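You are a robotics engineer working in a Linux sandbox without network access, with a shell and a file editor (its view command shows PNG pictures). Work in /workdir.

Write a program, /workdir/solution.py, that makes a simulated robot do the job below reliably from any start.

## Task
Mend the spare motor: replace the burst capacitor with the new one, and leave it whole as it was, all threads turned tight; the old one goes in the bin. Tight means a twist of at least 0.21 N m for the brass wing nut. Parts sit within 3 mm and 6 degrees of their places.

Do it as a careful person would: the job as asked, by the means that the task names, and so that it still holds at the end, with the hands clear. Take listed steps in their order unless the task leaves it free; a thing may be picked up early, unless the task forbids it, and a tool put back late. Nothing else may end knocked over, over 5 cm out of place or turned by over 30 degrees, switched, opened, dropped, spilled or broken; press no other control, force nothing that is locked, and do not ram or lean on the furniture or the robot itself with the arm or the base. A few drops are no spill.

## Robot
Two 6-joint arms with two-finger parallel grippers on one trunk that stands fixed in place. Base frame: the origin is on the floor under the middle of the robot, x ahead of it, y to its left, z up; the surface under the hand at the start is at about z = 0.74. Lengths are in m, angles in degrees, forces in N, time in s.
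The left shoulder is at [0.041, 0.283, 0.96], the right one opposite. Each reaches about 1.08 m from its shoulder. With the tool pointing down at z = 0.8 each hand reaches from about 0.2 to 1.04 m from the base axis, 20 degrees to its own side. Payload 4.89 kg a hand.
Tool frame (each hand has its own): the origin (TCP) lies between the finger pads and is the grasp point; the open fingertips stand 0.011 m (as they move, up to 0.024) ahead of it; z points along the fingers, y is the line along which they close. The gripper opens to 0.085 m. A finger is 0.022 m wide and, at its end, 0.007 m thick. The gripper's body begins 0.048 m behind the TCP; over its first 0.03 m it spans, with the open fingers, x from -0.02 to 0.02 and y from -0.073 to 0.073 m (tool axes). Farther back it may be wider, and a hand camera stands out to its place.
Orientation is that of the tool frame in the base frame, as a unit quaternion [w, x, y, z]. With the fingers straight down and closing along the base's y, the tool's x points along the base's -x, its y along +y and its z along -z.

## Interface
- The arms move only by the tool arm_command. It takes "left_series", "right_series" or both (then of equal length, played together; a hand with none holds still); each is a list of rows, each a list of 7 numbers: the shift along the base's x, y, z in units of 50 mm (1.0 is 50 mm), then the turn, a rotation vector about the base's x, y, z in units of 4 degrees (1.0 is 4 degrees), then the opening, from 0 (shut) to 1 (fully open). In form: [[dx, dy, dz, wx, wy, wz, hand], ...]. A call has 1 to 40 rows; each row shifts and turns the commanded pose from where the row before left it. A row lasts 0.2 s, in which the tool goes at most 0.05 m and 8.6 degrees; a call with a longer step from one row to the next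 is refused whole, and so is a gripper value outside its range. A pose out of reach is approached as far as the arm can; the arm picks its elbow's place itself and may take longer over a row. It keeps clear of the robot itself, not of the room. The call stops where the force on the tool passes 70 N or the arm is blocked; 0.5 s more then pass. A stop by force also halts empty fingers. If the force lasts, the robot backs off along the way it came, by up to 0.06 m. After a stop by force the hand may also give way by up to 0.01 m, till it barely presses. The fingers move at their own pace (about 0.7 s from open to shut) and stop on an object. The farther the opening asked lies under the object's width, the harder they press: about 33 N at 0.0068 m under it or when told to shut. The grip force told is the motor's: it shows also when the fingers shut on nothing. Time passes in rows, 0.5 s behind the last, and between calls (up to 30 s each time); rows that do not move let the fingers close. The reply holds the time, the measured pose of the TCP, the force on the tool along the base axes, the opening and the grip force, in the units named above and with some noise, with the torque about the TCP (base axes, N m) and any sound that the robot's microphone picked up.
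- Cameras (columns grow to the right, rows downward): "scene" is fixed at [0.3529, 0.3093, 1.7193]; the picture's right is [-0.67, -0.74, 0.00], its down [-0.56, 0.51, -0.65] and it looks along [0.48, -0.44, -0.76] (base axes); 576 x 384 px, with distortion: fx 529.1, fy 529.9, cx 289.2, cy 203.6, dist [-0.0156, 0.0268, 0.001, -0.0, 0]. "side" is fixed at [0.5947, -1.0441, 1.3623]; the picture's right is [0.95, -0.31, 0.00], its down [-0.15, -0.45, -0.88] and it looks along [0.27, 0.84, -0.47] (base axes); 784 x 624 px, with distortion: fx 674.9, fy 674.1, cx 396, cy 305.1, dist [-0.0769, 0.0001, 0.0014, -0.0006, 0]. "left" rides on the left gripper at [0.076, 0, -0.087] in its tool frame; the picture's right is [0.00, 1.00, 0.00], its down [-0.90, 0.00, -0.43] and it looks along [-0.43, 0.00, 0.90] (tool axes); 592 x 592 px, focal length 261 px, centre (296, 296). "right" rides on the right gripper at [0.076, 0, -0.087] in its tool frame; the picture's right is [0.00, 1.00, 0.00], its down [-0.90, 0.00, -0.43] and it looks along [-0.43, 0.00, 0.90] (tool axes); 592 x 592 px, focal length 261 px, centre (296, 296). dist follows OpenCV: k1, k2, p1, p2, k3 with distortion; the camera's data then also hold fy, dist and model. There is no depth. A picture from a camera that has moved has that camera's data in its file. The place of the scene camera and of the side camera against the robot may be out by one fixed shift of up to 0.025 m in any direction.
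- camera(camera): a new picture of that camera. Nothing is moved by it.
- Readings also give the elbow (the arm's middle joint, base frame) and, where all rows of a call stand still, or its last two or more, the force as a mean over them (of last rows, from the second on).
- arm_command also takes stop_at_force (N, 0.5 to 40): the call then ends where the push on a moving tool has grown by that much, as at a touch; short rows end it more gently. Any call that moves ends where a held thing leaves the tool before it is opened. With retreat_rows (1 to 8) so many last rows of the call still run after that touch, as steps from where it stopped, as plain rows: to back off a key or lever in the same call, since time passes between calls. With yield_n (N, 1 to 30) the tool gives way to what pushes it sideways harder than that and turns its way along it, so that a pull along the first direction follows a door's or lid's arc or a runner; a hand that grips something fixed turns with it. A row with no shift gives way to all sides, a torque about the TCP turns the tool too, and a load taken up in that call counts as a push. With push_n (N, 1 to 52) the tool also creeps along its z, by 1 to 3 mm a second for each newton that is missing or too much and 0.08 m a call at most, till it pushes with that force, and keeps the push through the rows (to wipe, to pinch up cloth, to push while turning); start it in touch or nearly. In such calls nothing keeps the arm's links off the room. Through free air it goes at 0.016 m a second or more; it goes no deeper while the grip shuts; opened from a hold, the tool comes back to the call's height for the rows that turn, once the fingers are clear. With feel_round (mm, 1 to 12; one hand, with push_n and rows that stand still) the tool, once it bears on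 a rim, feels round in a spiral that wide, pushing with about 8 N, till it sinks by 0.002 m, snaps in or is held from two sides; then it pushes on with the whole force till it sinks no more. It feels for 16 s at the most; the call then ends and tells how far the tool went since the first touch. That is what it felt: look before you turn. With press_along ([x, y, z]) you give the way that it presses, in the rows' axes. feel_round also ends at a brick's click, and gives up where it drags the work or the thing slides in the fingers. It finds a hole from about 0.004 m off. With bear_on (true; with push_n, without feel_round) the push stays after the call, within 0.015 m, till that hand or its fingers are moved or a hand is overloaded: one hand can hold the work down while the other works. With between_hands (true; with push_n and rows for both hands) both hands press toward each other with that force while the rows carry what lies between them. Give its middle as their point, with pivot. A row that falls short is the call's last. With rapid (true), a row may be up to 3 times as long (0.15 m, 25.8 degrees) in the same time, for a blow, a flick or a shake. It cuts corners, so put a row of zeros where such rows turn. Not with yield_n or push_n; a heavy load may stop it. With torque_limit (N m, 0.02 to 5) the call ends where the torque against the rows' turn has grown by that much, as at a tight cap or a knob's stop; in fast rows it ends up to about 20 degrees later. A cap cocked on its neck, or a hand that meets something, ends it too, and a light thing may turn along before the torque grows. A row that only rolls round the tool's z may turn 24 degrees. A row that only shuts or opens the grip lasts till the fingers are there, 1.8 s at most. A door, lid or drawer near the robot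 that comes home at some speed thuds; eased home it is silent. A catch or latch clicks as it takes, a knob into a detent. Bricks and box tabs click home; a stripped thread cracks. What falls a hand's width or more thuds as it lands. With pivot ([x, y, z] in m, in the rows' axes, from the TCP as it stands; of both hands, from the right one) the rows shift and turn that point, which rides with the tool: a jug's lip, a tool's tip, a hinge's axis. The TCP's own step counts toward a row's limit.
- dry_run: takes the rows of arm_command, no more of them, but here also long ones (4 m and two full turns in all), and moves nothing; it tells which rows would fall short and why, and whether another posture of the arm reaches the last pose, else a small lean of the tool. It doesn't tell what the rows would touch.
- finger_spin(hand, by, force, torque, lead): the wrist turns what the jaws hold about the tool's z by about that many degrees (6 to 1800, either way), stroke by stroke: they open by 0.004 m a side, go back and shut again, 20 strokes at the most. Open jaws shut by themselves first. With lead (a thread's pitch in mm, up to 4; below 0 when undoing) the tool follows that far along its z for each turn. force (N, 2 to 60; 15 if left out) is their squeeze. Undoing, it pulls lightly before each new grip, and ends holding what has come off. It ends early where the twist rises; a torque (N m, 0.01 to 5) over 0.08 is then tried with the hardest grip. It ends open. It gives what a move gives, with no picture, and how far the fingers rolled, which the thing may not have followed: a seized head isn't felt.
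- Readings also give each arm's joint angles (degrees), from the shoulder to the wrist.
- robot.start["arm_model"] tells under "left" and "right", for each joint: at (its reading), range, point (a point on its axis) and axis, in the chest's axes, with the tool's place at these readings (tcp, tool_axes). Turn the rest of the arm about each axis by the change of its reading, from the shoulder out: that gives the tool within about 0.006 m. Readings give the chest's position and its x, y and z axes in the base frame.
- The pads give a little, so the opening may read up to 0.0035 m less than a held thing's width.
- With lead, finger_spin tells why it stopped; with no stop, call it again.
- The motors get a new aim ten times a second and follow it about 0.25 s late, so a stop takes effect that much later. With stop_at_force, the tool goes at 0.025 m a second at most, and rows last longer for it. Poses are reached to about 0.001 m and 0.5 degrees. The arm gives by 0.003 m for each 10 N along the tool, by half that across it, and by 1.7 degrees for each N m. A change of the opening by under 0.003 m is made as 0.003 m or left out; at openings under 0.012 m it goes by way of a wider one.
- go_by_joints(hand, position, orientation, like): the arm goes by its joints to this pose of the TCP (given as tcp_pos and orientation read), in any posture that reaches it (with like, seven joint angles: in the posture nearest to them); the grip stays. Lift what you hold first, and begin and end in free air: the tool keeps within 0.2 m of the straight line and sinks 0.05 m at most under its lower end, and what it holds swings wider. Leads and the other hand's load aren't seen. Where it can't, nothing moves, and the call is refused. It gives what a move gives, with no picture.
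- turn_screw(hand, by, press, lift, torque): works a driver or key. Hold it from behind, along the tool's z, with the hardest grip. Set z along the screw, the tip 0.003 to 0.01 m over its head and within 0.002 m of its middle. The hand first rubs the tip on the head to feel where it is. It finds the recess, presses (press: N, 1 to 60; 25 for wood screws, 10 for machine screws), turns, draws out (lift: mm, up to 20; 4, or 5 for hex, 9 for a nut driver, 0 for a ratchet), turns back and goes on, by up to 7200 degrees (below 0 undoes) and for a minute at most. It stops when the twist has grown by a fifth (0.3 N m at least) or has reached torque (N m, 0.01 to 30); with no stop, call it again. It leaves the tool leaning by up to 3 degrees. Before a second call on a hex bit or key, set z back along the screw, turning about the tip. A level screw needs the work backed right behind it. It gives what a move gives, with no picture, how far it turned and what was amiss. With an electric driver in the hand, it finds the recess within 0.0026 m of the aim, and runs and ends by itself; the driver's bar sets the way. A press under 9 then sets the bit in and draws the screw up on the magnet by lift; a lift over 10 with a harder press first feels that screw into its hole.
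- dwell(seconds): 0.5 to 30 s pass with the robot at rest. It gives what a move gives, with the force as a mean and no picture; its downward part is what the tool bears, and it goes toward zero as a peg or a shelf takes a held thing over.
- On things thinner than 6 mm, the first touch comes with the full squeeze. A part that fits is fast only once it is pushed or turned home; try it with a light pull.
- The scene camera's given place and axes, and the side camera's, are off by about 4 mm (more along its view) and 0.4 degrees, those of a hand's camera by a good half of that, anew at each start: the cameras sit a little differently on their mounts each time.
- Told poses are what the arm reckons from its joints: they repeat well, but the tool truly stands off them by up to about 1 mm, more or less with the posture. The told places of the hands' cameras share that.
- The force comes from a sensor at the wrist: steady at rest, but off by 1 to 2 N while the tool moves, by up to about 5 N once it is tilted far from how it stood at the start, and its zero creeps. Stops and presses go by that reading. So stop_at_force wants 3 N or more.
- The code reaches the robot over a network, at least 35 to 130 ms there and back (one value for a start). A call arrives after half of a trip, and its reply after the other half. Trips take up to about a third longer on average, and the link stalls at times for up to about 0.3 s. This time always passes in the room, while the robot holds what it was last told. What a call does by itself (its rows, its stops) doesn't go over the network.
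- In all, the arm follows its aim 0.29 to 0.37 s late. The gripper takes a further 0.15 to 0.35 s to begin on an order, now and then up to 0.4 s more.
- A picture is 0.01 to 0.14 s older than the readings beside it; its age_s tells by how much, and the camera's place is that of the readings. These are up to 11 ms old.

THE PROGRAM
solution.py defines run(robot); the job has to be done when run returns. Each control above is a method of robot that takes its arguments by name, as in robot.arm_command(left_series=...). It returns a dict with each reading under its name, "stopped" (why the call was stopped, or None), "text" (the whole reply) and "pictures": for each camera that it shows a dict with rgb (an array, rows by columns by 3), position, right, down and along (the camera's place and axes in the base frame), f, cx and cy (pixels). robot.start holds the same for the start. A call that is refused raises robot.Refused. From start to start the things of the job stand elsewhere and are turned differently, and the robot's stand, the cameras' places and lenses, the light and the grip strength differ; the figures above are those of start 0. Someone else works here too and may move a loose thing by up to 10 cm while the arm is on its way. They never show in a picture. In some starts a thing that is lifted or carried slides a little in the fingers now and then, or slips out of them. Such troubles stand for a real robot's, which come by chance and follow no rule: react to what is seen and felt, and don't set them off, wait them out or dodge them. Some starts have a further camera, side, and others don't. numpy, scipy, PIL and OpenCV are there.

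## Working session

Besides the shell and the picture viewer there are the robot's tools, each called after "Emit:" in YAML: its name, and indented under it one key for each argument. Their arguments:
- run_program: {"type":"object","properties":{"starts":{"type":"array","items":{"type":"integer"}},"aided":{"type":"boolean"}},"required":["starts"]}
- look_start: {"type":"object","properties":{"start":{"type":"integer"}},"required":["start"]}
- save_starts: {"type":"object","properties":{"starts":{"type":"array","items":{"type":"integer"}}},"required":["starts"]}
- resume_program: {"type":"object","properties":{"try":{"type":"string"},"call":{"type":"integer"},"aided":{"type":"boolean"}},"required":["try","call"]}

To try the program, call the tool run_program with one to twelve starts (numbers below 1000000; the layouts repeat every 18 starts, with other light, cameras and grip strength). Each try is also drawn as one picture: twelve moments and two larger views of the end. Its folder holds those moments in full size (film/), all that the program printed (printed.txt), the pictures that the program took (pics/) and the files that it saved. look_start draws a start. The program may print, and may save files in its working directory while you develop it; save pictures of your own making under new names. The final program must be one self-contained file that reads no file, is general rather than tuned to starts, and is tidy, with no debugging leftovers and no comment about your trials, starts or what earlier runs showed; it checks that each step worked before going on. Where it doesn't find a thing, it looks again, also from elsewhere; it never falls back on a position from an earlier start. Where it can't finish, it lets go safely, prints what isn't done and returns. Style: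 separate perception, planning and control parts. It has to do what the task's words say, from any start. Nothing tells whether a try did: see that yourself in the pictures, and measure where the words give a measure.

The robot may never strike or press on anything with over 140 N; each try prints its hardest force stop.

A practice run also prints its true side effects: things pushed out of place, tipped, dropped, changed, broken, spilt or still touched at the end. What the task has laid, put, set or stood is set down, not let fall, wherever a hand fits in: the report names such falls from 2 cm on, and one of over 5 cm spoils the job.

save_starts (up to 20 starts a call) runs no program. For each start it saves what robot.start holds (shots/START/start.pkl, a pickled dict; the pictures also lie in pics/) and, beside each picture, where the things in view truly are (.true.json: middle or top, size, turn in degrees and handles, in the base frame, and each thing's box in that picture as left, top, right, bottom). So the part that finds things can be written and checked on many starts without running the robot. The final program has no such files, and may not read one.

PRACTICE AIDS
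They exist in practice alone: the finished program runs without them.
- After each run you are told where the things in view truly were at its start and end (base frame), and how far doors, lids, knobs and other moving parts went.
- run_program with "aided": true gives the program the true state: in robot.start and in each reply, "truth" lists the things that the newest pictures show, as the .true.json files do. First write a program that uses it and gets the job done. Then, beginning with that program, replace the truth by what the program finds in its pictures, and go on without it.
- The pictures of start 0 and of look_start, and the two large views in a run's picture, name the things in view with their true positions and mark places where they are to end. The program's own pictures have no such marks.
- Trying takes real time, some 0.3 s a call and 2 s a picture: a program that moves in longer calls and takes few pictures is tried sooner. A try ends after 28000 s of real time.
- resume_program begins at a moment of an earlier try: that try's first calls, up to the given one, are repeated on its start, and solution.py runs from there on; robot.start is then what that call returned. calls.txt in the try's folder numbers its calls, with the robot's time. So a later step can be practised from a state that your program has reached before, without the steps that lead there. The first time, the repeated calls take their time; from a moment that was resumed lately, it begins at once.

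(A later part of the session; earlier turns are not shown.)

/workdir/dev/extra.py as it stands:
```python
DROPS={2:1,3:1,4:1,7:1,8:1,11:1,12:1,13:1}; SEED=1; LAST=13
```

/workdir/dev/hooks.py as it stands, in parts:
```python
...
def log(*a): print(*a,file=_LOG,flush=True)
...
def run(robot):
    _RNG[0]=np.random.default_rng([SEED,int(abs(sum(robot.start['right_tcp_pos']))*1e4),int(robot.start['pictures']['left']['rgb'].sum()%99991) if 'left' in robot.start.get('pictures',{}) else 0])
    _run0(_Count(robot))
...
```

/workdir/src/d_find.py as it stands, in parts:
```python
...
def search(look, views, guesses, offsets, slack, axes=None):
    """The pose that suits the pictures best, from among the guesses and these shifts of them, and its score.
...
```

Emit:
run_program:
  starts: [0,1,2,3,4,5,6,7]
  aided: true

```text
start 0: the program ran to its end; ended at 1017 s after 348 calls; force stops 0; side effects: none; picture: runs/050_start0/film.png
truly, at the start (base frame, m): new capacitor middle [0.775, -0.314, 0.789], turned -133.0 degrees; green terminal hood middle [0.855, -0.1, 0.881], turned -90.0 degrees; brass wing nut middle [0.855, -0.044, 0.9], turned -90.0 degrees; brass wing nut middle [0.855, -0.156, 0.9], turned -90.0 degrees; burst capacitor middle [0.853, -0.1, 0.813], turned -90.0 degrees; scrap tray top [0.88, 0.193, 0.744], turned -54.0 degrees; green motor lead middle [0.91, -0.155, 0.829]
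truly, at the end (base frame, m): new capacitor middle [0.906, -0.155, 0.798], turned -134.0 degrees; green terminal hood middle [0.774, -0.437, 0.772], turned -135.0 degrees; black push-on terminal middle [0.837, 0.032, 0.774], turned -110.0 degrees; green push-on terminal middle [0.863, -0.231, 0.774], turned -74.0 degrees; brass wing nut middle [0.747, -0.044, 0.745], turned 148.0 degrees; brass wing nut middle [0.746, -0.161, 0.749], turned -180.0 degrees; burst capacitor middle [0.928, 0.177, 0.789], turned -29.0 degrees; scrap tray top [0.883, 0.193, 0.744], turned -53.0 degrees
  drop right wing nut [-11. -56. 189.]
  trouble: the right wing nut slipped out of the fingers 220
  trouble: the right wing nut slipped out of the fingers 269
  drop left wing nut [-61.  82. 189.]
  trouble: the left wing nut slipped out of the fingers 423
  drop hood [  5. -71. 188.]
  trouble: the hood slipped out of the fingers 521
  drop burst capacitor [ 25. 293.  86.]
  trouble: the burst capacitor slipped out of the fingers 728
  drop new capacitor [ -1.   1. 101.]
  trouble: the new capacitor slipped out of the fingers 842
  trouble: no hand can get at the new capacitor 855
  trouble: the new capacitor is not where it was 903
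  trouble: the new capacitor is not where it was 932
  trouble: the new capacitor is not where it was 960
  trouble: no hand can get at the new capacitor 1002
Stopped because no hand can get at the new capacitor. Not done: seat the new capacitor; push on the right terminal; push on the left terminal; put the hood back; tighten the right wing nut; tighten the left wing nut.

start 1: the program ran to its end; ended at 2053 s after 512 calls; force stops 0; side effects: start burst on the floor; start burst was dropped, not set down; picture: runs/050_start1/film.png
truly, at the start (base frame, m): new capacitor middle [0.736, -0.424, 0.789], turned 159.0 degrees; green terminal hood middle [0.855, -0.1, 0.881], turned -90.0 degrees; brass wing nut middle [0.855, -0.044, 0.9], turned -90.0 degrees; brass wing nut middle [0.855, -0.156, 0.9], turned -90.0 degrees; burst capacitor middle [0.853, -0.1, 0.813], turned -90.0 degrees; scrap tray top [0.835, 0.188, 0.744], turned -117.0 degrees
truly, at the end (base frame, m): new capacitor middle [0.736, -0.424, 0.789], turned 159.0 degrees; green terminal hood middle [0.962, -0.394, 0.772], turned -91.0 degrees; black push-on terminal middle [0.839, 0.031, 0.774], turned -109.0 degrees; green push-on terminal middle [0.866, -0.232, 0.774], turned -76.0 degrees; brass wing nut middle [0.733, 0.008, 0.749], turned 175.0 degrees; brass wing nut middle [0.74, -0.205, 0.749], turned -177.0 degrees; burst capacitor middle [0.733, -0.115, 0.021], turned -57.0 degrees; scrap tray top [0.835, 0.188, 0.744], turned -117.0 degrees
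  drop right wing nut [-113. -104.  189.]
  trouble: the right wing nut slipped out of the fingers 226
  drop left wing nut [-121.  108.   82.]
  trouble: the left wing nut slipped out of the fingers 385
  drop hood [  -2. -288.  165.]
  trouble: the hood slipped out of the fingers 447
  drop burst capacitor [-64.  -1.  85.]
  trouble: the burst capacitor slipped out of the fingers 599
  trouble: the burst capacitor is not to be seen 945
  trouble: the burst capacitor is not to be seen 1314
  trouble: the burst capacitor is not to be seen 1506
  trouble: the burst capacitor is not to be seen 1694
  trouble: the burst capacitor is not to be seen 2013
Stopped because the burst capacitor is not to be seen. Not done: put the burst capacitor in the bin; seat the new capacitor; push on the right terminal; push on the left terminal; put the hood back; tighten the right wing nut; tighten the left wing nut.

start 2: the program ran to its end; ended at 1227 s after 406 calls; force stops 0; side effects: none; picture: runs/050_start2/film.png
truly, at the start (base frame, m): new capacitor middle [0.748, -0.175, 0.789], turned -61.0 degrees; green terminal hood middle [0.755, 0.0, 0.881], turned -90.0 degrees; brass wing nut middle [0.755, 0.056, 0.9], turned -90.0 degrees; brass wing nut middle [0.755, -0.056, 0.9], turned -90.0 degrees; burst capacitor middle [0.753, 0.0, 0.813], turned -90.0 degrees; scrap tray top [0.809, 0.324, 0.744], turned -87.0 degrees; green motor lead middle [0.81, -0.055, 0.829]
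truly, at the end (base frame, m): new capacitor middle [0.816, -0.198, 0.764], turned 43.0 degrees; green terminal hood middle [0.646, -0.265, 0.772], turned -90.0 degrees; black push-on terminal middle [0.766, 0.131, 0.774], turned -105.0 degrees; green push-on terminal middle [0.724, -0.131, 0.774], turned -67.0 degrees; brass wing nut middle [0.633, 0.123, 0.746], turned -29.0 degrees; brass wing nut middle [0.631, -0.109, 0.749], turned -26.0 degrees; burst capacitor middle [0.635, -0.002, 0.789], turned 9.0 degrees; scrap tray top [0.809, 0.324, 0.744], turned -87.0 degrees
  trouble: the right wing nut slipped out of the fingers 241
  drop left wing nut [-122.  108.  166.]
  trouble: the left wing nut slipped out of the fingers 411
  drop hood [-110. -265.  141.]
  trouble: the hood slipped out of the fingers 468
  drop burst capacitor [-48.  86. 105.]
  trouble: the burst capacitor slipped out of the fingers 619
  trouble: no hand can get at the burst capacitor 882
  trouble: no hand can get at the burst capacitor 1022
  trouble: no hand can get at the burst capacitor 1085
  trouble: no hand can get at the burst capacitor 1146
  trouble: no hand can get at the burst capacitor 1207
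Stopped because no hand can get at the burst capacitor. Not done: put the burst capacitor in the bin; seat the new capacitor; push on the right terminal; push on the left terminal; put the hood back; tighten the right wing nut; tighten the left wing nut.

start 3: the program ran to its end; ended at 1646 s after 383 calls; force stops 0; side effects: start hood on the floor; picture: runs/050_start3/film.png
truly, at the start (base frame, m): new capacitor middle [0.647, -0.218, 0.789], turned 30.0 degrees; green terminal hood middle [0.755, -0.15, 0.881], turned -90.0 degrees; brass wing nut middle [0.755, -0.094, 0.9], turned -90.0 degrees; brass wing nut middle [0.755, -0.206, 0.9], turned -90.0 degrees; burst capacitor middle [0.753, -0.15, 0.813], turned -90.0 degrees; scrap tray top [0.689, 0.131, 0.744], turned -62.0 degrees; bin middle [0.689, 0.131, 0.765], turned -62.0 degrees; green motor lead middle [0.81, -0.205, 0.829]; black motor lead middle [0.81, -0.095, 0.829]
truly, at the end (base frame, m): new capacitor middle [0.647, -0.218, 0.789], turned 30.0 degrees; green terminal hood middle [0.246, -0.018, 0.056], turned 118.0 degrees; black push-on terminal middle [0.755, -0.138, 0.866], turned -90.0 degrees; green push-on terminal middle [0.755, -0.162, 0.866], turned -90.0 degrees; brass wing nut middle [0.649, -0.125, 0.746], turned 169.0 degrees; brass wing nut middle [0.657, -0.342, 0.749], turned -175.0 degrees; burst capacitor middle [0.753, -0.15, 0.813], turned -89.0 degrees; scrap tray top [0.688, 0.135, 0.744], turned -63.0 degrees; green motor lead middle [0.81, -0.205, 0.829]
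  drop right wing nut [ -98. -192.  142.]
  trouble: the right wing nut slipped out of the fingers 227
  drop left wing nut [-35.  57. 189.]
  trouble: the left wing nut slipped out of the fingers 371
  drop hood [  0.   1. 189.]
  trouble: the hood slipped out of the fingers 443
  trouble: the hood is not to be seen 692
  trouble: the hood is not to be seen 885
  trouble: the hood is not to be seen 1220
  trouble: the hood is not to be seen 1413
  trouble: the hood is not to be seen 1606
Stopped because the hood is not to be seen. Not done: take off the hood; pull the right terminal; pull the left terminal; put the burst capacitor in the bin; seat the new capacitor; push on the right terminal; push on the left terminal; put the hood back; tighten the right wing nut; tighten the left wing nut.

start 4: the program ran to its end; ended at 1775 s after 537 calls; force stops 0; side effects: start hood on the floor; picture: runs/050_start4/film.png
truly, at the start (base frame, m): new capacitor middle [0.8, -0.256, 0.789], turned -29.0 degrees; green terminal hood middle [0.755, -0.05, 0.881], turned -90.0 degrees; brass wing nut middle [0.755, 0.006, 0.9], turned -90.0 degrees; brass wing nut middle [0.755, -0.106, 0.9], turned -90.0 degrees; burst capacitor middle [0.753, -0.05, 0.813], turned -90.0 degrees; scrap tray top [0.838, 0.278, 0.744], turned -89.0 degrees; green motor lead middle [0.81, -0.105, 0.829]; black motor lead middle [0.81, 0.004, 0.829]
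truly, at the end (base frame, m): new capacitor middle [0.753, -0.05, 0.813], turned -90.0 degrees; green terminal hood middle [0.333, 0.198, 0.032], turned -114.0 degrees; black push-on terminal middle [0.755, -0.038, 0.866], turned -91.0 degrees; green push-on terminal middle [0.755, -0.062, 0.866], turned -90.0 degrees; brass wing nut middle [0.613, 0.048, 0.749], turned 24.0 degrees; brass wing nut middle [0.633, -0.158, 0.749], turned -36.0 degrees; burst capacitor middle [0.871, 0.319, 0.791], turned -52.0 degrees; scrap tray top [0.839, 0.281, 0.744], turned -89.0 degrees
  drop right wing nut [-122. -108.  107.]
  trouble: the right wing nut slipped out of the fingers 242
  drop left wing nut [-122.  109.  154.]
  trouble: the left wing nut slipped out of the fingers 396
  drop hood [-64. 154. 189.]
  trouble: the hood slipped out of the fingers 450
  drop burst capacitor [ 84. 330.  85.]
  trouble: the burst capacitor slipped out of the fingers 620
  trouble: no hand can get at the burst capacitor 693
  drop new capacitor [-114.  -19.  102.]
  trouble: the new capacitor slipped out of the fingers 778
  drop hood [-70. 168. 196.]
  trouble: the hood slipped out of the fingers 1112
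  trouble: the hood is not to be seen 1414
  trouble: the hood is not where it was 1670
  trouble: the hood is not where it was 1702
  trouble: the hood is not where it was 1733
  trouble: the hood is not where it was 1765
Stopped because the hood is not where it was. Not done: put the hood back; tighten the right wing nut; tighten the left wing nut.

start 5: the program ran to its end; ended at 890 s after 322 calls; force stops 0; side effects: start burst was dropped, not set down; picture: runs/050_start5/film.png
truly, at the start (base frame, m): new capacitor middle [0.866, -0.261, 0.789], turned -113.0 degrees; green terminal hood middle [0.805, 0.0, 0.881], turned -90.0 degrees; brass wing nut middle [0.805, 0.056, 0.9], turned -90.0 degrees; brass wing nut middle [0.805, -0.056, 0.9], turned -90.0 degrees; burst capacitor middle [0.803, 0.0, 0.813], turned -90.0 degrees; scrap tray top [0.937, 0.271, 0.744], turned -113.0 degrees
truly, at the end (base frame, m): new capacitor middle [0.875, -0.26, 0.789], turned -114.0 degrees; green terminal hood middle [0.822, -0.27, 0.774], turned -81.0 degrees; black push-on terminal middle [0.817, 0.13, 0.774], turned -104.0 degrees; green push-on terminal middle [0.816, -0.131, 0.774], turned -76.0 degrees; brass wing nut middle [0.684, 0.109, 0.749], turned -2.0 degrees; brass wing nut middle [0.706, -0.1, 0.745], turned 121.0 degrees; burst capacitor middle [0.914, 0.183, 0.769], turned -112.0 degrees; scrap tray top [0.94, 0.277, 0.744], turned -111.0 degrees
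  drop right wing nut [-122. -108.  153.]
  trouble: the right wing nut slipped out of the fingers 234
  drop left wing nut [-123.  108.   71.]
  trouble: the left wing nut slipped out of the fingers 399
  drop hood [-110. -264.  118.]
  trouble: the hood slipped out of the fingers 455
  drop burst capacitor [ 67. 204. 126.]
  trouble: the burst capacitor slipped out of the fingers 617
  trouble: no hand can get at the burst capacitor 690
  trouble: no hand can get at the burst capacitor 736
  trouble: no hand can get at the burst capacitor 782
  trouble: no hand can get at the burst capacitor 829
  trouble: no hand can get at the burst capacitor 876
Stopped because no hand can get at the burst capacitor. Not done: put the burst capacitor in the bin; seat the new capacitor; push on the right terminal; push on the left terminal; put the hood back; tighten the right wing nut; tighten the left wing nut.

start 6: the program ran to its end; ended at 1099 s after 400 calls; force stops 0; side effects: none; picture: runs/050_start6/film.png
truly, at the start (base frame, m): new capacitor middle [0.616, -0.158, 0.789], turned 143.0 degrees; green terminal hood middle [0.755, -0.05, 0.881], turned -90.0 degrees; brass wing nut middle [0.755, 0.006, 0.9], turned -90.0 degrees; brass wing nut middle [0.755, -0.106, 0.9], turned -90.0 degrees; burst capacitor middle [0.753, -0.05, 0.813], turned -90.0 degrees; scrap tray top [0.744, 0.282, 0.744], turned -57.0 degrees
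truly, at the end (base frame, m): new capacitor middle [0.594, -0.092, 0.762], turned -165.0 degrees; green terminal hood middle [0.726, -0.336, 0.772], turned 135.0 degrees; black push-on terminal middle [0.767, 0.081, 0.774], turned -104.0 degrees; green push-on terminal middle [0.765, -0.181, 0.774], turned -76.0 degrees; brass wing nut middle [0.631, 0.058, 0.749], turned -43.0 degrees; brass wing nut middle [0.599, -0.318, 0.745], turned -86.0 degrees; burst capacitor middle [0.743, 0.281, 0.793], turned -90.0 degrees; scrap tray top [0.744, 0.282, 0.744], turned -57.0 degrees; bin middle [0.744, 0.282, 0.765], turned -57.0 degrees
  drop right wing nut [ -0. -69. 188.]
  trouble: the right wing nut slipped out of the fingers 227
  trouble: the right wing nut slipped out of the fingers 332
  drop left wing nut [-123.  108.  165.]
  trouble: the left wing nut slipped out of the fingers 564
  drop hood [  -2. -215.  189.]
  trouble: the hood slipped out of the fingers 619
  drop burst capacitor [-74.  47.  86.]
  trouble: the burst capacitor slipped out of the fingers 772
  trouble: the new capacitor slipped out of the fingers 939
  trouble: the new capacitor did not come down on its place 953
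  trouble: the new capacitor did not come down on its place 966
  trouble: the new capacitor did not come down on its place 982
  trouble: the new capacitor did not come down on its place 995
  trouble: the new capacitor did not come down on its place 1008
Stopped because the new capacitor did not come down on its place. Not done: seat the new capacitor; push on the right terminal; push on the left terminal; put the hood back; tighten the right wing nut; tighten the left wing nut.
  trouble: the new capacitor did not come down on its place 1021
  trouble: the new capacitor did not come down on its place 1034
  trouble: the new capacitor did not come down on its place 1047
  trouble: the new capacitor did not come down on its place 1060
  trouble: the new capacitor did not come down on its place 1073
  trouble: the new capacitor did not come down on its place 1086

start 7: the program ran to its end; ended at 1292 s after 345 calls; force stops 0; side effects: start nut on the floor; picture: runs/050_start7/film.png
truly, at the start (base frame, m): new capacitor middle [0.725, -0.314, 0.789], turned -18.0 degrees; green terminal hood middle [0.805, -0.1, 0.881], turned -90.0 degrees; brass wing nut middle [0.805, -0.044, 0.9], turned -90.0 degrees; brass wing nut middle [0.805, -0.156, 0.9], turned -90.0 degrees; burst capacitor middle [0.803, -0.1, 0.813], turned -90.0 degrees; scrap tray top [0.815, 0.179, 0.744], turned -100.0 degrees; bin middle [0.815, 0.179, 0.765], turned -100.0 degrees; black motor lead middle [0.86, -0.046, 0.829]
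truly, at the end (base frame, m): new capacitor middle [0.725, -0.314, 0.789], turned -18.0 degrees; green terminal hood middle [0.805, -0.1, 0.881], turned -90.0 degrees; brass wing nut middle [0.871, -0.03, 0.005], turned 102.0 degrees; brass wing nut middle [0.672, -0.159, 0.749], turned 0.0 degrees; burst capacitor middle [0.803, -0.1, 0.813], turned -90.0 degrees; scrap tray top [0.815, 0.179, 0.744], turned -100.0 degrees
  drop right wing nut [-134.  -59.   35.]
  trouble: the right wing nut slipped out of the fingers 233
  drop left wing nut [-35.  71. 189.]
  trouble: the left wing nut slipped out of the fingers 380
  trouble: the left wing nut is not to be seen 546
  trouble: the left wing nut is not to be seen 723
  trouble: the left wing nut is not to be seen 899
  trouble: the left wing nut is not to be seen 1077
  trouble: the left wing nut is not to be seen 1253
Stopped because the left wing nut is not to be seen. Not done: take off the left wing nut; take off the hood; pull the right terminal; pull the left terminal; put the burst capacitor in the bin; seat the new capacitor; push on the right terminal; push on the left terminal; put the hood back; tighten the right wing nut; tighten the left wing nut.
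```

```bash
cd /workdir && cat > dev/slips.py <<'EOF'
import glob,re,sys,os
n=0;tot=0
for f in sorted(glob.glob('/workdir/runs/*/log.txt')):
    L=open(f).read().split('\n'); run=f.split('/')[-2]
    if int(run[:3])<int(sys.argv[1]): continue
    if not any(l.startswith('STEP 0') for l in L): continue
    tot+=1; step=None
    for i,l in enumerate(L):
        if l.startswith('STEP'): step=l.split()[1]
        if 'TROUBLE' in l and ('slipped' in l or 'left the tool' in l):
            if any('DROP' in x for x in L[i-3:i]): continue
            p=[x for x in L[i-3:i] if ' p=[' in x][-1]
            m=re.search(r'^(\d+) \w (\S+) p=\[([^]]*)\]',p); h=re.search(r'h=([-0-9.]+)',p)
            later=[x for x in L[i+1:] if x.startswith('STEP')]
            same=sum(1 for x in later if x.split()[1]==step)
            print(run,step,l[14:32],m.group(2)[-28:],m.group(3),h and h.group(1),'retries',same,'next' if any(x.split()[1]!=step for x in later) else 'END'); n+=1
print(n,tot)
EOF
python dev/slips.py 15
```

```text
041_start8 2 right wing nut sli ut>park>set_down>bring>creep  634.1 -208.   782.1 -134.9 retries 1 next
041_start9 3 left wing nut slip remove_nut>lift 753.8   5.5 946.  28.7 retries 1 next
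042_start10 2 right wing nut sli t>park>set_down>bring>travel  693.5 -155.6  909.7 -6.9 retries 1 next
045_start200 7 left hand was stop scrap_old>lift 755.   -0.7 880.4 30.9 retries 0 END
047_start204 2 right wing nut sli t>park>set_down>bring>travel  751.9 -278.8  823.6 -93.2 retries 1 next
047_start204 7 burst capacitor sl scrap_old>bring>travel 639.1 -10.9 911.5 63.8 retries 5 END
047_start205 13 left wing nut slip fit_nut>insert>bring>travel 754.4 -22.4 961.9 44.4 retries 5 next
047_start206 8 new capacitor slip seat_new>insert>bring>travel 648.7 -63.3 907.7 58.9 retries 1 next
047_start207 11 hood slipped out o fit_hood>insert>bring>travel 644.7 214.1 971.1 50.6 retries 1 next
047_start210 8 new capacitor slip seat_new>insert>bring>travel  840.2 -395.4  906.1 57.4 retries 1 next
047_start213 3 left wing nut slip t>park>set_down>bring>travel 732.8  58.  925.7 8.3 retries 1 next
047_start213 8 new capacitor slip seat_new>insert>bring>travel  838.2 -249.5  906.1 58.1 retries 1 next
047_start214 3 left wing nut slip t>park>set_down>bring>travel 683.2 107.8 798.2 -119.5 retries 1 next
047_start214 11 hood slipped out o fit_hood>insert>bring>travel 694.9 263.3 966.4 45.7 retries 1 next
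050_start0 2 right wing nut sli f>park>set_down>bring>travel  741.8 -160.9  821.3 -104.5 retries 1 next
050_start2 2 right wing nut sli t>park>set_down>bring>travel  633.8 -108.8  933.2 14.3 retries 1 next
050_start6 2 right wing nut sli f>park>set_down>bring>travel  754.7 -238.2  944.3 37.4 retries 1 next
050_start6 8 new capacitor slip seat_new>insert>bring>travel  617.7 -154.7  906.3 58.2 retries 0 END
18 38
```

```bash
cd /workdir; wc -l src/*.py; cat build.sh; cat dev/lg.sh; cat dev/mk.py; cat dev/hooks.py; ls runs | tail -20
```

```text
  228 src/a_base.py
  255 src/b_fit.py
   93 src/c_models.py
  247 src/d_find.py
  456 src/e_plan.py
  147 src/f_hand.py
  273 src/g_work.py
  307 src/h_job.py
 2006 total
#!/bin/bash
# build.sh [stub|dev|final]
cd /workdir
case $1 in

dev) cat src/[a-y]_*.py dev/stub.py dev/hooks.py $2 > solution.py;;
*) cat src/[a-y]_*.py > solution.py;;
esac
python -m py_compile solution.py && wc -l solution.py
#!/bin/bash
# lg.sh RUN PATTERN N : short log from the first match on
awk "/$2/{f=1} f" /workdir/runs/$1/log.txt | grep -v "travel p=\|run_down\|tighten p=\|unscrew" | sed -E 's/ e=\[[^]]*\]//; s/Mz=[-0-9.]+ //; s/the force on the tool changed.*/TOUCH/; s/(fit_nut|make_ready|move_aside)>//g' | cut -c1-${4:-190} | head -${3:-40}
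"""mk.py [RUN STEP] 'settings' : dev build with settings, optionally resuming RUN at STEP"""
import sys,pickle,zlib,base64,os
a=sys.argv[1:]; out=a[-1]+'\n'
if len(a)==3:
    raw=open(f'/workdir/runs/{a[0]}/state{int(a[1]):02d}.pk','rb').read()
    out+=f'RESUME={base64.b64encode(zlib.compress(raw))!r}\n'; print('try',a[0],'call',pickle.loads(raw)['call'])
open('/workdir/dev/extra.py','w').write(out); os.system('/workdir/build.sh dev dev/extra.py')

# ---- development hooks ----
import pickle,sys,traceback,time as _time
np.set_printoptions(suppress=True,linewidth=220)
_LOG=open('log.txt','w'); _N=[0]; _JOB=[None]
def log(*a): print(*a,file=_LOG,flush=True)
def _v(p): return None if p is None else f"{np.round(place(p)*1000,1)} y{heading(p):.1f} t{tilt(p):.0f}"
def _who():
    f=sys._getframe(2); names=[]; thing=None
    while f:
        n=f.f_code.co_name
        if n not in ('<lambda>','run','play','move','go','<module>','_command','<listcomp>','_play','f') and 'self' in f.f_locals and isinstance(f.f_locals['self'],(Worker,Hand)): names.append(n)
        t=f.f_locals.get('thing') or f.f_locals.get('nut') or f.f_locals.get('terminal') or f.f_locals.get('new')
        if thing is None and isinstance(t,Thing): thing=t
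        f=f.f_back
    return names[::-1],thing
_cmd0=Hand._command
def _cmd(self,steps,**o):
    n=len(self.heard); r=_cmd0(self,steps,**o); R=self.reading; s=self.side; l,y=lean_and_yaw(self.pose)
    h=f"h={((self.pose@self.load.grip)[2,3]-self.load.thing.home[2,3])*1000:.1f}" if self.load else ''
    log(f"{R['time']:.0f} {s[0]} {'>'.join(_who()[0])} p={np.round(place(self.pose)*1000,1)} e={np.round((place(self.pose)-place(self.aim))*1000,1)} yaw={y:.1f} lean={np.round(l[:2],1)} F={R[s+'_wrist_force']} Mz={self.twist} w={self.width*1000:.1f} {h}",self.heard[n:] or '',(r or '').split('hand): ')[-1][:60])
    return r
Hand._command=_cmd
_look0=Hand.look
class _Tap:
    def __init__(s,robot): s.robot=robot
    def camera(s,**k): s.reply=s.robot.camera(**k); return s.reply
def _look(self):
    robot=self.robot; self.robot=tap=_Tap(robot)
    try: v=_look0(self)
    finally: self.robot=robot
    v.truth=tap.reply.get('truth') or []
    names,thing=_who(); thing=self.load.thing if self.load else thing; B=_JOB[0].bench
    names=[n for n in names if n!='views_of']
    _N[0]+=1; v.name=name=f"{_N[0]:03d}_{self.side[0]}_{'-'.join(names[:1]+names[1:][-1:])}"
    cv2.imwrite('v'+name+'.png',v.rgb[:,:,::-1])
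    pickle.dump(dict(f=v.focal,tool=v.tool,opening=v.opening,side=self.side,truth=v.truth,names=names,time=self.reading['time'],mount=self.mount,
        thing=thing and thing.name,guess=thing and thing.pose,grip=self.load and self.load.grip,
        known={t.name:t.pose for t in B.things} if B else None,homes={t.name:t.home for t in B.things} if B else None,astray=thing and thing.astray,unit=B and B.unit),open('v'+name+'.pkl','wb'))
    log('  LOOK',name,thing and thing.name,[(t.get('centre',t.get('top')),t.get('yaw'),t.get('tilt')) for t in v.truth if thing and tname(thing) in t['name'] and 'leaflet' not in t['name']] or '')
    return v
Hand.look=_look
_init0=Job.__init__
def _init(self,robot): _JOB[0]=self; _init0(self,robot)
Job.__init__=_init
_tinit=Trouble.__init__
def _trouble(self,*a): log('  TROUBLE',*a); print('  trouble:',str(a[0])[:110],round(max(h.reading['time'] for h in _JOB[0].hands.values()))); _tinit(self,*a)
Trouble.__init__=_trouble
_S=[]
def _wrap(name,show):
    f=globals()[name]
    def g(*a,**k):
        t0=_time.process_time(); r=f(*a,**k); show(r,_time.process_time()-t0,*a,**k); return r
    globals()[name]=g
def _err(thing,views,r):
    p=r is not None and truth_of(thing,views,r)
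    if p is None or p is False: return ''
    d=apply(r,middle_of(thing.look))-apply(p,middle_of(thing.look))
    return f"ERR {np.round(d*1000,1)} {wrap(heading(r)-heading(p),thing.look.period):.1f}"
def _scores(): s=[round(float(x),2) for x in _S]; _S.clear(); return s
_wrap('search',lambda r,t,*a,**k:_S.append(r[1]))
_wrap('find',lambda r,t,thing,views,b,c,sp:log('  find',thing.name,sp,_v(r),_scores()[:14],f'{t:.1f}s',_err(thing,views,r)))
_wrap('adjusted',lambda r,t,thing,views,*a,**k:log('  adjusted',thing.name,_v(r),_scores(),f'{t:.1f}s',_err(thing,views,r)))
_wrap('held',lambda r,t,load,view:log('  held',load.thing.name,np.round((place(r)-place(load.grip))*1000,1),round(gap(r,load.grip)[1],1),_scores(),f'{t:.1f}s',_err(load.thing,[view],view.tool@r)))
_wrap('find_unit',lambda r,t,views:log('  unit',_v(r),_scores(),f'{t:.1f}s'))
_wrap('find_mount',lambda r,t,view:log('  mount',r is not None and np.round(place(r)*1000,1)))
_wrap('turned_to_key',lambda r,t,*a:log('  key',_v(r[0]),round(r[1],2)))
_attempt0=attempt
def attempt(job,action,troubles):
    try: r=_attempt0(job,action,troubles)
    except Exception: log(traceback.format_exc()); raise
    return r

# ---- state saving, resuming and practice drops ----
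RESUME=None; DROPS={}; SEED=0; LAST=99; _CALLS=[0]; _STEP=[0]; _DROPPED={}; _TRY={}
class _Count:
    def __init__(s,robot): s._r=robot; s.start=robot.start; s.Refused=robot.Refused
    def __getattr__(s,n):
        f=getattr(s._r,n)
        def g(**k):
            r=f(**k); _CALLS[0]+=1; return r
        return g
_steps0=Job.steps
def _steps(self):
    first=0
    if RESUME:
        import base64,zlib
        d=pickle.loads(zlib.decompress(base64.b64decode(RESUME))); first=d['step']; _CALLS[0]=d['call']
        self.set_up(d['unit']); ft=self.bench.free_table=FreeTable.__new__(FreeTable); ft.__dict__.update(d['free'])
        if not hasattr(ft,'back'): ft.back=ft.corner@shift(0.49,0.1)
        for t in self.bench.things: t.pose,t.home,t.astray=d['things'][t.name]
        for s,h in self.hands.items(): h.mount=d['mounts'][s]; h.opening=d['openings'][s]
        self.hand=self.hands[d['side']]
    def saving(k,text,action):
        def f():
            _TRY[k]=_TRY.get(k,-1)+1; _STEP[0]=k; n=k+20*_TRY[k]; log('STEP',k,text,'call',_CALLS[0],'state',n)
            if k>1: pickle.dump(dict(step=k,call=_CALLS[0],unit=self.bench.unit,free=self.bench.free_table.__dict__,things={t.name:(t.pose,t.home,t.astray) for t in self.bench.things},
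                    mounts={s:h.mount for s,h in self.hands.items()},openings={s:h.opening for s,h in self.hands.items()},side=self.hand.side),open(f'state{n:02d}.pk','wb'))
            action()
        return text,f
    return [saving(k,*s) for k,s in enumerate(_steps0(self))][first:LAST+1]
Job.steps=_steps
_run0=run; _RNG=[None]; _PLAN=[None]
def run(robot):
    _RNG[0]=np.random.default_rng([SEED,int(abs(sum(robot.start['right_tcp_pos']))*1e4),int(robot.start['pictures']['left']['rgb'].sum()%99991) if 'left' in robot.start.get('pictures',{}) else 0])
    _run0(_Count(robot))
_play0=Hand.play
def _play(self,steps,rest=0,**o):
    steps=list(steps); names=_who()[0]; k=_STEP[0]
    if self.load and not o and 'bring' in names and 'creep' not in names and 'recover' not in names and len(steps)>3 and _DROPPED.get(k,0)<DROPS.get(k,0) and self.load.thing.name in STEP_THING.get(k,self.load.thing.name) and 'move_aside' not in names:
        _DROPPED[k]=_DROPPED.get(k,0)+1; n=int((FRACS.pop(0) if FRACS else _RNG[0].random())*len(steps))
        w=self.width+0.008; _play0(self,steps[:n]+[w,None,None,None,None]); log('  DROP',self.load.thing.name,_v(self.pose@self.load.grip),f'row {n}/{len(steps)}','unit frame',np.round(apply(inverse(_JOB[0].bench.unit),place(self.pose@self.load.grip))*1000))
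        print('  drop',self.load.thing.name,np.round(apply(inverse(_JOB[0].bench.unit),place(self.pose@self.load.grip))*1000))
        return _play0(self,[0.0],1)
    return _play0(self,steps,rest,**o)
STEP_THING={5:'right terminal',6:'left terminal'}; FRACS=[]
Hand.play=_play
_route0=Bench.route
def _route(self,*a,**k):
    r=_route0(self,*a,**k)
    if not r[1]: log('  TIGHT route')
    return r
Bench.route=_route
047_start206
047_start207
047_start208
047_start209
047_start210
047_start211
047_start212
047_start213
047_start214
047_start215
048_start205
049_start204
050_start0
050_start1
050_start2
050_start3
050_start4
050_start5
050_start6
050_start7
```

```bash
cd /workdir; cat src/g_work.py
```

```text
# ======================================================================================
# Control: looking for things, taking and placing them
# ======================================================================================

class Worker:
    """Handles the things on the bench, with one hand at a time."""

    def __init__(self, robot):
        self.hands = {side: Hand(robot, side) for side in ("left", "right")}
        self.reaches = {side: hand.reach for side, hand in self.hands.items()}
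        self.hand = self.hands["right"]
        self.bench = None

    # ---- getting about ----

    def use(self, side):
        """Make this the working hand, with the other one out of its way."""
        if side != self.hand.side:
            self.withdraw()
            self.hand = self.hands[side]
        return self.hand

    def use_nearest(self, point):
        return self.use(max(self.reaches, key=lambda side: self.reaches[side].spare(tool_down(point))))

    def withdraw(self):
        goal = rest_pose(self.hand.reach)
        if gap(self.hand.pose, goal)[0] > 0.02:
            self.travel(goal)

    def travel(self, goal, opening=FULL_OPENING):
        """Take the hand, and its load if it has one, to a pose in free air; by feel if the way is tight."""
        hand = self.hand
        if gap(hand.aim, hand.pose)[0] > 1.2 * MM:
            hand.aim = hand.pose
        if self.bench is None:
            return hand.go(goal, stride=0.04)
        stops, is_wide = self.bench.route(hand.reach, hand.aim, goal, hand.width if hand.load else max(opening, hand.opening), hand.load)
        if not hand.load:
            hand.opening = opening
        guard = {} if is_wide and not hand.has_bumped else {"stop_at_force": 20}
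        hand.go(*stops, stride=0.025 if hand.load else 0.04, last_stride=0.012, **guard)

    # ---- looking ----

    def calibrate(self):
        """Measure how the camera sits on the working hand, against other backgrounds if need be."""
        for yaw in (30, -30, 0):
            mount = find_mount(self.hand.look())
            if mount is not None:
                self.hand.mount = mount
                return
            self.travel(rest_pose(self.hand.reach) @ spin(z=yaw))

    def views_of(self, point, distance, yaws, aside=12.0):
        """Pictures of a point, with the hand turned to each of these yaws."""
        hand, views = self.use_nearest(point), []
        for yaw in yaws:
            self.travel((self.bench.viewpoint if self.bench else viewpoint)(hand.reach, point, distance, yaw, aside))
            views.append(hand.look())
        return views

    def overview(self, yaw=0.0):
        """Pictures of the table around the unit, from high up."""
        spots = ((-0.04, -0.27, 0), (-0.08, -0.08, 0), (-0.08, 0.16, 0), (-0.02, 0.32, 0))
        return [view for spot in apply(self.bench.unit, spots) for view in self.views_of(spot, 0.44, [yaw], 18)]

    def look_around(self, thing):
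        """Find a thing roughly, anywhere on the table."""
        for yaw in (0, 60, -60):
            where = find(thing, self.overview(yaw), self.bench, place(self.bench.unit), (0.3, 0.55))
            if where is not None:
                return where
        raise Trouble(f"the {thing.name} is not to be seen")

    def examine(self, thing):
        """Measure a thing's pose from close by; if it is not where it was, look farther afield."""
        for _ in range(3):
            if thing.pose is None:
                thing.pose = self.look_around(thing)
            top = apply(thing.pose, middle_of(thing.look)) + (0, 0, 0.4 * thing.part.blocks[0].high[2])
            yaws = (-70 * thing.side, 0) if thing.part is TERMINAL else (60, -60)
            views = self.views_of(top, 0.19, yaws, 0 if thing.part is NUT and thing.at_home else 12)
            where = find(thing, views, self.bench, top, (0.015, 0.015))
            if where is not None:
                thing.pose = where
                return self.tell_sides_apart(thing)
            where = find(thing, views, self.bench, top, (0.13, 0.13))
            thing.pose = self.look_around(thing) if where is None else where
        raise Trouble(f"the {thing.name} does not show clearly")

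    def tell_sides_apart(self, thing):
        """If a loose thing has its mark on a side, look at that side to learn which way round it is."""
        mark = thing.look.mark
        if mark is None or thing.at_home:
            return
        x, y, z = thing.pose[:3, :3] @ mark.normal
        if abs(z) < 0.4:
            yaw = wrap(np.degrees(np.arctan2(y, x)), 180)
            view, = self.views_of(apply(thing.pose, middle_of(thing.look)), 0.22, [yaw], -6)
            thing.pose = turned_to_mark(thing.look, view, thing.pose)

    def check_seated(self, thing):
        self.examine(thing)
        if not thing.is_seated:
            raise Trouble(f"the {thing.name} is not down on its seat")

    # ---- taking ----

    def take(self, thing, goals):
        """Grip a thing so that it can go to one of the goals, (cost, pose) pairs. Returns that goal."""
        plan = self.bench.choose_grasp(self.reaches, thing, goals)
        if plan is None:
            raise Trouble(f"no hand can take the {thing.name} there")
        side, grasp, goal = plan
        self.grip(thing, side, grasp)
        return goal

    def grip(self, thing, side, grasp, pinch=False):
        """Close a hand on a thing, after a last look from just above it. A pinch takes it just as it lies."""
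        hand, part = self.use(side), thing.part
        where = thing.pose if pinch else gripped_pose(thing)
        self.travel(hand.reach.eased(backed_off(where @ grasp, part.hover)), part.opening)
        thing.astray = True
        if not (thing.at_home and part in (TERMINAL, CAPACITOR)):
            seen = adjusted(thing, [hand.look()], 4 * MM, 6)
            if seen is None:
                raise Trouble(f"the {thing.name} is not where it was")
            thing.pose = seen
        where = thing.pose if pinch else gripped_pose(thing)
        hand.go(hand.reach.eased(backed_off(where @ grasp, 0.02), 2 * MM))
        hand.creep(where @ grasp, 6)
        if clearance(hand_skin(part.opening), [where @ grasp], self.bench.ground) < 3 * MM:
            hand.lower(5 * MM)
        hand.set_jaws(0)
        if hand.is_empty or not (pinch or hand.holds(part)):
            hand.set_jaws(part.opening)
            raise Trouble(f"the jaws missed the {thing.name}")
        grip = inverse(hand.pose) @ where
        hand.carry(thing, shift(y=-(grip @ grasp)[1, 3]) @ grip)
        thing.astray = False

    def lift(self):
        """Draw the load straight up until it is free."""
        hand, thing = self.hand, self.hand.load.thing
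        goal = hand.reach.eased(raised(hand.aim, self.bench.lift(thing, thing.pose)), MM)
        for _ in range(3):
            hand.go(goal, stride=4 * MM)
            if goal[2, 3] - hand.pose[2, 3] < 3 * MM:
                return
            hand.aim = hand.pose
        raise Trouble(f"the {thing.name} does not come free")

    # ---- placing ----

    def lead_over(self, route, goal):
        """Carry a terminal along a route for its lead, to a pose of the hand; if it is held askew, with the fingers down."""
        hand = self.hand
        if tilt(hand.load.grip) > 155 and gap(hand.pose, goal)[1] < 45:
            return hand.go(*(hand.reach.eased(hand.tool_for(where)) for where in route), goal)
        yaw = lean_and_yaw(hand.pose)[1]
        hand.go(*(hand.reach.eased(tool_down(apply(where, (0, 0, 0.036)), yaw)) for where in route))
        self.travel(goal)

    def bring(self, where, height):
        """Carry the load to that height over a pose. Returns a picture taken there."""
        hand, thing = self.hand, self.hand.load.thing
        above = hand.reach.eased(raised(hand.tool_for(where), height + 8 * MM))
        if thing.part is TERMINAL:
            self.lead_over(self.bench.lead_route(thing, where), above)
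        else:
            self.travel(above)
        view, grip = hand.look(), hand.load.grip
        hand.carry(thing, held(hand.load, view))
        if has_slid(grip, hand.load) and np.isinf(self.bench.grasp_cost(hand.reach, thing, inverse(hand.load.grip), where)):
            raise Trouble(f"the {thing.name} slid in the fingers")
        hand.creep(raised(hand.tool_for(where), height))
        return view

    def let_go(self):
        thing, self.hand.load = self.hand.load.thing, None
        self.hand.set_jaws(thing.part.opening)
        self.hand.back_off()

    def set_down(self, where, by_feel=0.015):
        """Put the load there, going the last of the way down by feel."""
        thing = self.hand.load.thing
        self.bring(where, by_feel)
        if not self.hand.lower(by_feel + 0.017):
            raise Trouble(f"the {thing.name} did not come down on its place")
        self.let_go()
        thing.pose, thing.astray = raised(thing.pose, where[2, 3] - thing.pose[2, 3]), tilt(where) > 1

    def park(self, by_feel=0.015):
        """Set the load down on a free place, as nearly upright as the hand can turn it."""
        thing, grip = self.hand.load
        where = self.bench.free_place(self.hand.reach, thing, inverse(grip))[1]
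        if where is None:
            raise Trouble(f"there is no free place for the {thing.name}")
        self.set_down(where, by_feel)

    def move_aside(self, thing):
        """Take a thing as it lies, and park it; if it is hemmed in, its neighbour goes first."""
        plan, neighbour = self.bench.choose_pinch(self.reaches, thing), self.bench.neighbour(thing)
        if plan is None and neighbour:
            self.examine(neighbour)
            self.carry_off(neighbour, self.bench.choose_pinch(self.reaches, neighbour))
            self.examine(thing)
            plan = self.bench.choose_pinch(self.reaches, thing)
        self.carry_off(thing, plan)

    def carry_off(self, thing, plan):
        if plan is None:
            raise Trouble(f"no hand can get at the {thing.name}")
        self.grip(thing, *plan, pinch=True)
        self.lift()
        self.park()

    def make_ready(self, thing, goals):
        """Examine a thing, and see to it that it stands where a hand can take it to one of the goals."""
        for _ in range(5):
            self.examine(thing)
            if thing.at_home or not thing.has_fallen and self.bench.choose_grasp(self.reaches, thing, goals):
                return
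            self.move_aside(thing)
        raise Trouble(f"the {thing.name} does not stay upright")

    def insert(self, seat, force, turns=(0, 0, 0)):
        """Lower the load onto its seat, feeling for the way in; each new try is turned as given."""
        hand, thing = self.hand, self.hand.load.thing
        for turn in turns:
            self.lift()
            self.bring(seat @ spin(z=turn), thing.part.depth + 5 * MM)
            hand.lower(thing.height + 3 * MM, force)
            if not thing.has_entered:
                hand.press(8, feel=4 * MM)
                hand.lower(thing.height + 3 * MM, force)
            if thing.has_entered:
                return
        raise Trouble(f"the {thing.name} did not find its seat")

    # ---- after a trouble ----

    def recover(self):
        """Get the working hand empty and into free air, setting down what it still holds."""
        hand = self.hand
        hand.aim = hand.pose
        if not hand.load:
            return hand.back_off()
        thing = hand.load.thing
        if hand.is_empty:
            thing.pose, thing.astray, hand.load = self.bench.beneath(thing), True, None
            hand.back_off()
        elif not hand.holds(thing.part) and hand.lower(6 * MM):    # it fell, and the jaws caught its top where it stands
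            self.let_go()
            thing.pose, thing.astray = self.bench.beneath(thing), True
        elif thing.has_entered:
            self.let_go()
        else:
            self.lift()
            hand.carry(thing, held(hand.load, hand.look()))
            self.park(by_feel=0.045)

    def leave(self):
        """Take the hand clear; a load that found no place is first lowered onto what is beneath it."""
        if self.hand.load and not self.hand.is_empty:
            self.hand.lower(self.hand.pose[2, 3] - self.bench.table_z)
            self.let_go()
        else:
            self.recover()
        self.withdraw()
```

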